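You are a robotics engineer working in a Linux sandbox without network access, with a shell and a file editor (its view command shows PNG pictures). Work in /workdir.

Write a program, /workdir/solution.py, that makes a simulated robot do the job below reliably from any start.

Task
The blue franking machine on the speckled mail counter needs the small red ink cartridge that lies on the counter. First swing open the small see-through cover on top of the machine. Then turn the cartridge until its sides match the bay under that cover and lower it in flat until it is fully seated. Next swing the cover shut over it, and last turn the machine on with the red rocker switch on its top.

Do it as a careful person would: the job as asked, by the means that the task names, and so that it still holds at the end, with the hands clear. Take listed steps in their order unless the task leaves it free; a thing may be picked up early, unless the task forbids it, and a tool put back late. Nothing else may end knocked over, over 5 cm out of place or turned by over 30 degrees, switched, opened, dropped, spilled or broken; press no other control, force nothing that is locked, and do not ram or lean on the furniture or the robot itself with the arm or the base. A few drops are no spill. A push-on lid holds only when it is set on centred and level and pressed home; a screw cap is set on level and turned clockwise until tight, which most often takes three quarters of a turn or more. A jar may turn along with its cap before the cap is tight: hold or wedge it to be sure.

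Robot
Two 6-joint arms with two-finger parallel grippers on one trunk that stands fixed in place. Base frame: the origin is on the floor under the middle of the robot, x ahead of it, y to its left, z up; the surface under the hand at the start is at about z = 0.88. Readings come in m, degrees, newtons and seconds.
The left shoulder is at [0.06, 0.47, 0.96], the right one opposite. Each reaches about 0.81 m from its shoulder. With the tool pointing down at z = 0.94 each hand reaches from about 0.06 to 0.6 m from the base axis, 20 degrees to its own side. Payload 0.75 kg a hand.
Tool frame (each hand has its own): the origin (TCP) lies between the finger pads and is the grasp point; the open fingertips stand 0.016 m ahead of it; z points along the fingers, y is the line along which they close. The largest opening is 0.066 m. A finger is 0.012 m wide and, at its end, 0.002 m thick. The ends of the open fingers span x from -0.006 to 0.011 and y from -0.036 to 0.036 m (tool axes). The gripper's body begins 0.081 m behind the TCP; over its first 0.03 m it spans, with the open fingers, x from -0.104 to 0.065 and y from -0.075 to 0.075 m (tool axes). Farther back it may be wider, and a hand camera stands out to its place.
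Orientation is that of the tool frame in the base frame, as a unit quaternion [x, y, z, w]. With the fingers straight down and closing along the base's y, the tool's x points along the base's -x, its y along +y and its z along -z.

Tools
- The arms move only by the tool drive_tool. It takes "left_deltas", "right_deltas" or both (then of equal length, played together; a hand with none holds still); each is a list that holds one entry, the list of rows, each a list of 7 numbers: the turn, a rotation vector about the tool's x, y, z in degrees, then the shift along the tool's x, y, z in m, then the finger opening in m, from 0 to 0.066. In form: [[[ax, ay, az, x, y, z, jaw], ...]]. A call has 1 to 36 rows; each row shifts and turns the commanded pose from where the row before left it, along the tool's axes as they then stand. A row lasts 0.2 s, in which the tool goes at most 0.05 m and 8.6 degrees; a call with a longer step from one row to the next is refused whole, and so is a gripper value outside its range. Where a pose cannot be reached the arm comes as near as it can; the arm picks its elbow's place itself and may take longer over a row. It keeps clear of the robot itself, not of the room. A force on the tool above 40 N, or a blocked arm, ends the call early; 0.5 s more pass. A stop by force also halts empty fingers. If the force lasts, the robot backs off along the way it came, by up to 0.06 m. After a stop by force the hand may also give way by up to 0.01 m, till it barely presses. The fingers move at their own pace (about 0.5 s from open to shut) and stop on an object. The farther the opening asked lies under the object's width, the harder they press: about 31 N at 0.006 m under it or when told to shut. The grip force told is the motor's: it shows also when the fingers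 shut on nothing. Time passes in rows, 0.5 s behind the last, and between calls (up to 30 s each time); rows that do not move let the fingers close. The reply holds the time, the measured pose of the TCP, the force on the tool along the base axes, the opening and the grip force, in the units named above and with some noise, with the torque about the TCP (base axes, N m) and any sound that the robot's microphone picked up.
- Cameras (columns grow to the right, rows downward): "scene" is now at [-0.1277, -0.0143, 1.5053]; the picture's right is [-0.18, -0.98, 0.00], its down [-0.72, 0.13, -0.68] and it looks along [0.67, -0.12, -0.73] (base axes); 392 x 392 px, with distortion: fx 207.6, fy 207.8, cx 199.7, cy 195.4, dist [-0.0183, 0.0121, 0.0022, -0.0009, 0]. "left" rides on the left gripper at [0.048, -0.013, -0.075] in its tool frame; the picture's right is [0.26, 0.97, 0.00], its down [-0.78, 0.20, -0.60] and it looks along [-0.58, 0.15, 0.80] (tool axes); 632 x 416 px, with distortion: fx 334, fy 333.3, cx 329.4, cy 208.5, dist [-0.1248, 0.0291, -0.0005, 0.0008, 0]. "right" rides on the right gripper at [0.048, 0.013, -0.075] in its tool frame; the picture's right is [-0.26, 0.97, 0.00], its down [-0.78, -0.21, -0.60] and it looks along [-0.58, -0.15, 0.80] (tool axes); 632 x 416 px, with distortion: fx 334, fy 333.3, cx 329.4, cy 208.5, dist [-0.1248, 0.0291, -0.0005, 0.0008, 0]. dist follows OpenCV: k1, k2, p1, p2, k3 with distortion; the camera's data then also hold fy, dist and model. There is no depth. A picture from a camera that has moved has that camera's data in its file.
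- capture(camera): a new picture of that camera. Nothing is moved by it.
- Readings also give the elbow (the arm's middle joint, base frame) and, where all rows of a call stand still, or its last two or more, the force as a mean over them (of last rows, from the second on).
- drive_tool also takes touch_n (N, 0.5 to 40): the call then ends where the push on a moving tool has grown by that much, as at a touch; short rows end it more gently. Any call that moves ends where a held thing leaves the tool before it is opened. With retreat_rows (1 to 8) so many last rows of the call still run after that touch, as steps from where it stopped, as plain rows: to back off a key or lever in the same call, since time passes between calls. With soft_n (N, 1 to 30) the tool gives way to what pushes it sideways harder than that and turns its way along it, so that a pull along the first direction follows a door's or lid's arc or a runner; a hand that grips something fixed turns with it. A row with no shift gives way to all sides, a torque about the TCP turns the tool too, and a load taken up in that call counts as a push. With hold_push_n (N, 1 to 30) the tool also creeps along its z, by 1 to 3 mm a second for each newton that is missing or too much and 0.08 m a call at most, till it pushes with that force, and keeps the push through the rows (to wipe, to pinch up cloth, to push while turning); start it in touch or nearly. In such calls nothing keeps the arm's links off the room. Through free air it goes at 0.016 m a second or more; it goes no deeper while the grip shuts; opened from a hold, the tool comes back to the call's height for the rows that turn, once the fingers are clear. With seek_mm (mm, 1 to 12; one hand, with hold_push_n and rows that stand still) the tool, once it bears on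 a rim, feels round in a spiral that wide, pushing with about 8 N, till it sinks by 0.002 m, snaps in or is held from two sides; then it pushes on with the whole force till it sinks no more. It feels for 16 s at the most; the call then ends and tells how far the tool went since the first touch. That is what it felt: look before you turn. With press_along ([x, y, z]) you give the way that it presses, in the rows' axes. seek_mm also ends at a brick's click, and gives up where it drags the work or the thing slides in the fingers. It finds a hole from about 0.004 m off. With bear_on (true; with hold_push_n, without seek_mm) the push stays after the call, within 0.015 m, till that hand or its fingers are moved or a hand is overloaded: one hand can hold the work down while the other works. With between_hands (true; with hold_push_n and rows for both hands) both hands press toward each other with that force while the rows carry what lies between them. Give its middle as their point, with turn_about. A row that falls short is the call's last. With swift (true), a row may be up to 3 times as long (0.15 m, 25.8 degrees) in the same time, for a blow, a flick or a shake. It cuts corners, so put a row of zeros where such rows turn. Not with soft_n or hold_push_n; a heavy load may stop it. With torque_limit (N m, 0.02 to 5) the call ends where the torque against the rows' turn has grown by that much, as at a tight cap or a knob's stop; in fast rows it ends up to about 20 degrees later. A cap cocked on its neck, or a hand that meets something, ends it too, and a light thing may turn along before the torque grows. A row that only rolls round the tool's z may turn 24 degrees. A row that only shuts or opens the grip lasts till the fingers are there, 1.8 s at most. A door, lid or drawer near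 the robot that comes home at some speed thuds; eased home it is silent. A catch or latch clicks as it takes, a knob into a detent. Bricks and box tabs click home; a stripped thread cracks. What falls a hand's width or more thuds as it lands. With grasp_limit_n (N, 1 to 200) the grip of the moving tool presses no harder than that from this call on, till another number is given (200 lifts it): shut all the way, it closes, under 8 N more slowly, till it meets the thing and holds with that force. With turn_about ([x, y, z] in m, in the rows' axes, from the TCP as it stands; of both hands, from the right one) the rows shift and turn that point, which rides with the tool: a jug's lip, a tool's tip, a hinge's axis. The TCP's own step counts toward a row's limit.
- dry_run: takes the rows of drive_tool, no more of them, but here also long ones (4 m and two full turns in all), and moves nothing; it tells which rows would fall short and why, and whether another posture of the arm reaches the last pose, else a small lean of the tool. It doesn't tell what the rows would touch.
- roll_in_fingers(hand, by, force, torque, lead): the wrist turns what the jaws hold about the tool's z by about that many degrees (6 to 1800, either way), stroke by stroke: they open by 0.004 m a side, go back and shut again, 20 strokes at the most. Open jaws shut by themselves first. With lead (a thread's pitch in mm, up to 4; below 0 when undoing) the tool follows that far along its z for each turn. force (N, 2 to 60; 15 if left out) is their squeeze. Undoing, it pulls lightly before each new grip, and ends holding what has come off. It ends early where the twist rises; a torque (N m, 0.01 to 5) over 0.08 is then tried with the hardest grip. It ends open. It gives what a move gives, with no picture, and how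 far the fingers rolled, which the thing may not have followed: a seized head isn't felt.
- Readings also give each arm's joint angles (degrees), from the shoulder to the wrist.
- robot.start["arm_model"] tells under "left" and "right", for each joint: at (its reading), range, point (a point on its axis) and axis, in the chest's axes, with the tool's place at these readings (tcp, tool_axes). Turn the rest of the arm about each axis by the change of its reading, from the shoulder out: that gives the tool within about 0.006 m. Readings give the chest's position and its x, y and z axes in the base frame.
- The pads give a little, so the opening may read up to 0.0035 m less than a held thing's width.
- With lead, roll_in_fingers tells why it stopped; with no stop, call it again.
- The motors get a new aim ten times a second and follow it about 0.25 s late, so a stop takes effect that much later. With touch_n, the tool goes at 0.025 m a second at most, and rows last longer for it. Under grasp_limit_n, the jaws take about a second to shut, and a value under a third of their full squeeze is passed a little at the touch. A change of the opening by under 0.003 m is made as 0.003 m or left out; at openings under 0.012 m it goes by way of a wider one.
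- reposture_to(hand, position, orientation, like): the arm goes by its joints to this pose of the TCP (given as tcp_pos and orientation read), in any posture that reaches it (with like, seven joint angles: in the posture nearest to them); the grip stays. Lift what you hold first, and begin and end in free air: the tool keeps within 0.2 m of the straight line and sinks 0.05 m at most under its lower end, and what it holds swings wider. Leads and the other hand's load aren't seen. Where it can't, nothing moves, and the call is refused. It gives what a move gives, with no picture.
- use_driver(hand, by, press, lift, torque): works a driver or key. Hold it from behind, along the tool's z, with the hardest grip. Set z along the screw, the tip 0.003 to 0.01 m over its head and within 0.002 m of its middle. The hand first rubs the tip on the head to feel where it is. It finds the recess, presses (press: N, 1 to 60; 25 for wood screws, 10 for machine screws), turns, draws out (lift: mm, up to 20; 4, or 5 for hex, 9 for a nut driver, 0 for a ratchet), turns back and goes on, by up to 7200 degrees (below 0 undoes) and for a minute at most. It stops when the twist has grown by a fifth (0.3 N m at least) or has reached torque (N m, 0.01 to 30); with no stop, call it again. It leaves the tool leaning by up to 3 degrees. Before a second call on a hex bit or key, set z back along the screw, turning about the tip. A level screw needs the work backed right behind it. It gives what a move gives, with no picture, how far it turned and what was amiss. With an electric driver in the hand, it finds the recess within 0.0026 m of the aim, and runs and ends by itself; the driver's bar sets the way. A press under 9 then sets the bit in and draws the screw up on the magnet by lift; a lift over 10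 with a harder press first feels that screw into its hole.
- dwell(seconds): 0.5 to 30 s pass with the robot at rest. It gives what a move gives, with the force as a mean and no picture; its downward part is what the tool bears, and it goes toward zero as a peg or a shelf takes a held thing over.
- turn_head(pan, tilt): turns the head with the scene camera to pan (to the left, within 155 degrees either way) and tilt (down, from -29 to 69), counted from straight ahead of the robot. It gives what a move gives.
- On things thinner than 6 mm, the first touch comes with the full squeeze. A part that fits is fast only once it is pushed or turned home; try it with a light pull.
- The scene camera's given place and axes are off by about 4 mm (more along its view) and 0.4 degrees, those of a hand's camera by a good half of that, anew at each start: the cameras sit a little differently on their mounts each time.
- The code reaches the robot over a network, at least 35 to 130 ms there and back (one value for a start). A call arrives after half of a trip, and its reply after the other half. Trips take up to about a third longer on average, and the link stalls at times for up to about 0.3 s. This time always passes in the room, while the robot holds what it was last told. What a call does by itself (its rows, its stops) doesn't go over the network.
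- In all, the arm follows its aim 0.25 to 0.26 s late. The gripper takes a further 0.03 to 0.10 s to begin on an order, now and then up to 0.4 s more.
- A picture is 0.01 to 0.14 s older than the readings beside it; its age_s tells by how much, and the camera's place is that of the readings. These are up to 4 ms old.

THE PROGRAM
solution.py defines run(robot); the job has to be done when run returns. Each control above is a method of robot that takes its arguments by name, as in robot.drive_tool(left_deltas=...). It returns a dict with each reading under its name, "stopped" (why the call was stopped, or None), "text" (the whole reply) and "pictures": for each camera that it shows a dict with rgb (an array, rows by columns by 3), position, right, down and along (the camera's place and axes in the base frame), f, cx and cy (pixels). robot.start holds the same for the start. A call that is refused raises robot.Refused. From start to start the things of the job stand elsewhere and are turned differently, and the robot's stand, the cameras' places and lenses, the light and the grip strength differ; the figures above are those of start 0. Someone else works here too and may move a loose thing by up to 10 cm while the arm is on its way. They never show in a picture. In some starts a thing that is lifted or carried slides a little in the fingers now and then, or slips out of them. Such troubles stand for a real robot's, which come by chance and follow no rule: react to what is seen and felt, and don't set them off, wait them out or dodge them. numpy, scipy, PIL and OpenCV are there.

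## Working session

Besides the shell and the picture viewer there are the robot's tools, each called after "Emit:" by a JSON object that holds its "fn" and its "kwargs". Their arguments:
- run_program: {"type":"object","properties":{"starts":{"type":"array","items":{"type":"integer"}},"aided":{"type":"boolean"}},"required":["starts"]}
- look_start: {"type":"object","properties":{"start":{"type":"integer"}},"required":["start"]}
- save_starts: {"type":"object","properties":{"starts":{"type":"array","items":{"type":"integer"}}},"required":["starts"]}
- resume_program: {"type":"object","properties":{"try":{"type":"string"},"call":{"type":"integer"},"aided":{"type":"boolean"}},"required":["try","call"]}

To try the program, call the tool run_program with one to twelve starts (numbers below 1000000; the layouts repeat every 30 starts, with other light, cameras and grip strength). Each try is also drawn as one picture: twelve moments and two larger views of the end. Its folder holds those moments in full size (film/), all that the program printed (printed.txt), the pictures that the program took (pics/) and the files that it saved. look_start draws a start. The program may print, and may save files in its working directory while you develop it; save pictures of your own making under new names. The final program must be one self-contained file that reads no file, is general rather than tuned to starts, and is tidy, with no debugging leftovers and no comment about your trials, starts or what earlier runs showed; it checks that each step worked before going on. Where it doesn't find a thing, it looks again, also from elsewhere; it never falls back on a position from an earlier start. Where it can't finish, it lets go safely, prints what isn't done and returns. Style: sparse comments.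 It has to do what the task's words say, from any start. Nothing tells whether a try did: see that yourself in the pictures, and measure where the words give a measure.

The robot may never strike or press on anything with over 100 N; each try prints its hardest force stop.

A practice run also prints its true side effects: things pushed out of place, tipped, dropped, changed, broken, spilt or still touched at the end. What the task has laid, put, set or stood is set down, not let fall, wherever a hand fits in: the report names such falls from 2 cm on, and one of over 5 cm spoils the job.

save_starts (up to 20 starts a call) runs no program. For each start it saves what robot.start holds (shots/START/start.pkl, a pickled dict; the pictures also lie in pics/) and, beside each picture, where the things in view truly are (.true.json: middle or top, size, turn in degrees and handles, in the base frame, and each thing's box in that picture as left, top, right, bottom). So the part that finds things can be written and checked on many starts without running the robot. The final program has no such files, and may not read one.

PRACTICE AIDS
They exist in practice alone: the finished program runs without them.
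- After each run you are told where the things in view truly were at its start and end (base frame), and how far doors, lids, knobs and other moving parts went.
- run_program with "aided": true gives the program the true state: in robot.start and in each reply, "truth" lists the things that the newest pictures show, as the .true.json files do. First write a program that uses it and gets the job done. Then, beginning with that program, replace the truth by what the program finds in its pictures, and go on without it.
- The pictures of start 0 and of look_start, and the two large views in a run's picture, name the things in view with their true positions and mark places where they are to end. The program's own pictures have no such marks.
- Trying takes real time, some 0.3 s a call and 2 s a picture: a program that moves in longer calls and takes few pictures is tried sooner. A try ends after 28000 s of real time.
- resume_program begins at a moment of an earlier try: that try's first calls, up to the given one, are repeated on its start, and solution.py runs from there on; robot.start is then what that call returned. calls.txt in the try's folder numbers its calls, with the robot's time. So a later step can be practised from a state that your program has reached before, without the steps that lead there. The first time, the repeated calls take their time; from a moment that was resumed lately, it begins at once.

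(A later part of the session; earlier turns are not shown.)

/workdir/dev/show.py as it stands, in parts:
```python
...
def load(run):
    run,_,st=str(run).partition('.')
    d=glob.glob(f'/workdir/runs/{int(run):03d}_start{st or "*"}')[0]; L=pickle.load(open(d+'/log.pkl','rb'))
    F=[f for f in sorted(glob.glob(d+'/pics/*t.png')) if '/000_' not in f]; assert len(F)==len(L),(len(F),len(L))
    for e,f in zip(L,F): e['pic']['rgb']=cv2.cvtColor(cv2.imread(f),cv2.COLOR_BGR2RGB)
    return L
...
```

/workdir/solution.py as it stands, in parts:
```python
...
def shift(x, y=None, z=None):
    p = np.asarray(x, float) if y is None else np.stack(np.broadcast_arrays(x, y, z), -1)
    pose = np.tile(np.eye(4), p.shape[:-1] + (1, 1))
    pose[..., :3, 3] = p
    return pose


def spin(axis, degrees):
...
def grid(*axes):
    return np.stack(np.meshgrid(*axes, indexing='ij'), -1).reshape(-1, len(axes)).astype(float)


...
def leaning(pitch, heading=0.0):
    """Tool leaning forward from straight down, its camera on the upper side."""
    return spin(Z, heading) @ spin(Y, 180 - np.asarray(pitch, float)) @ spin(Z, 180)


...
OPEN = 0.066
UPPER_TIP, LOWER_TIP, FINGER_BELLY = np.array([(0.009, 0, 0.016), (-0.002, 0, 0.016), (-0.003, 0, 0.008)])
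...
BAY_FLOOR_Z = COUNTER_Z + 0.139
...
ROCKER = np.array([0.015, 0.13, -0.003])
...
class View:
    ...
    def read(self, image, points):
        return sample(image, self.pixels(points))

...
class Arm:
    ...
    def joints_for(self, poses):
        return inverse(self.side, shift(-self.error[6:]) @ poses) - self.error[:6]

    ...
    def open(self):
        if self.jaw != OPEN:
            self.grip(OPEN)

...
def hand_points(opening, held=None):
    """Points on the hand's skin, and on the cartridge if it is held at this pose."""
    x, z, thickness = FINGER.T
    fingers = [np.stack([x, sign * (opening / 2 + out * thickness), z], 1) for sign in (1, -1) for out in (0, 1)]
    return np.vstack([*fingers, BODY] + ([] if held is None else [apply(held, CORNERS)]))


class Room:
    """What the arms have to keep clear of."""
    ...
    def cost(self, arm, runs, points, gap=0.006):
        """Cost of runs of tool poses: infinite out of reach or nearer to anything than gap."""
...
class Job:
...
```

```bash
cd /workdir/dev && cat > t26.py <<'E'
import sys,pickle,warnings; warnings.simplefilter('ignore')
exec(open('/workdir/solution.py').read())
class R: start=pickle.load(open('/workdir/shots/0/start.pkl','rb'))
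job=Job(R)
tip, skin = LOWER_TIP + [0, OPEN / 2 + 0.001, 0], hand_points(OPEN)
places = shift(ROCKER + [[-0.05, -0.035, 0.04], [0.008, 0, 0.024], [0.008, 0, 0.005]])
pts = skin[(skin[:, Y] < 0) | (skin[:, Z] < -0.05)]
for x,y in ((0.656,-0.23),(0.606,-0.18),(0.656,-0.18),(0.656,-0.13),(0.706,-0.28)):
    job.room=Room(shift(x,y,BAY_FLOOR_Z))
    for name,pit,rolls in (('now',np.arange(40,61,2.5),np.arange(-45,46,15)),('wide',np.arange(40,81,2.5),np.arange(-180,180,15))):
        o=grid(pit,[8,14,20,25,30,37,45],rolls); p,h,r=o.T[...,None]; arm=job.arms[0]
        runs=places@leaning(p,h)@spin(Z,r)@shift(-tip)
        c=job.room.cost(arm,job.room.machine@runs,pts); t=c+np.abs(o)@[0.04,0.02,0.03]; i=np.argmin(t)
        print(x,y,name,o[i],'%.1f %.1f'%(c[i],t[i]),'bend %.0f'%(arm.joints_for(job.room.machine@runs[i])[:,2].min()-11.3))
E
timeout 550 python3 t26.py
```

```text
0.656 -0.23 now [55. 30. 15.] 3.8 7.1 bend 25
0.656 -0.23 wide [55. 30. 15.] 3.8 7.1 bend 25
0.606 -0.18 now [52.5 37.  15. ] 2.3 5.6 bend 29
0.606 -0.18 wide [52.5 37.  15. ] 2.3 5.6 bend 29
0.656 -0.18 now [ 40.   8. -45.] inf inf bend nan
0.656 -0.18 wide [  40.    8. -180.] inf inf bend nan
0.656 -0.13 now [ 40.   8. -45.] inf inf bend nan
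0.656 -0.13 wide [  40.    8. -180.] inf inf bend nan
0.706 -0.28 now [ 40.   8. -45.] inf inf bend nan
0.706 -0.28 wide [  40.    8. -180.] inf inf bend nan
```

```bash
cd /workdir && cmp solution.py dev/clean_v2.py && echo identical && python3 -c "import ast;ast.parse(open('solution.py').read());print('parses')" && wc -l solution.py && grep -nE "open\(|pickle|truth|np\.load|imread|imwrite|print\(" solution.py
```

```text
identical
parses
1248 solution.py
570:    def open(self):
894:            arm.open()
966:            arm.open()
1242:                print(f'Setback while trying to {aim}: {trouble}.')
1245:            print(f'Not done: {", ".join(name for name, _, _ in steps[number:])}.')
```

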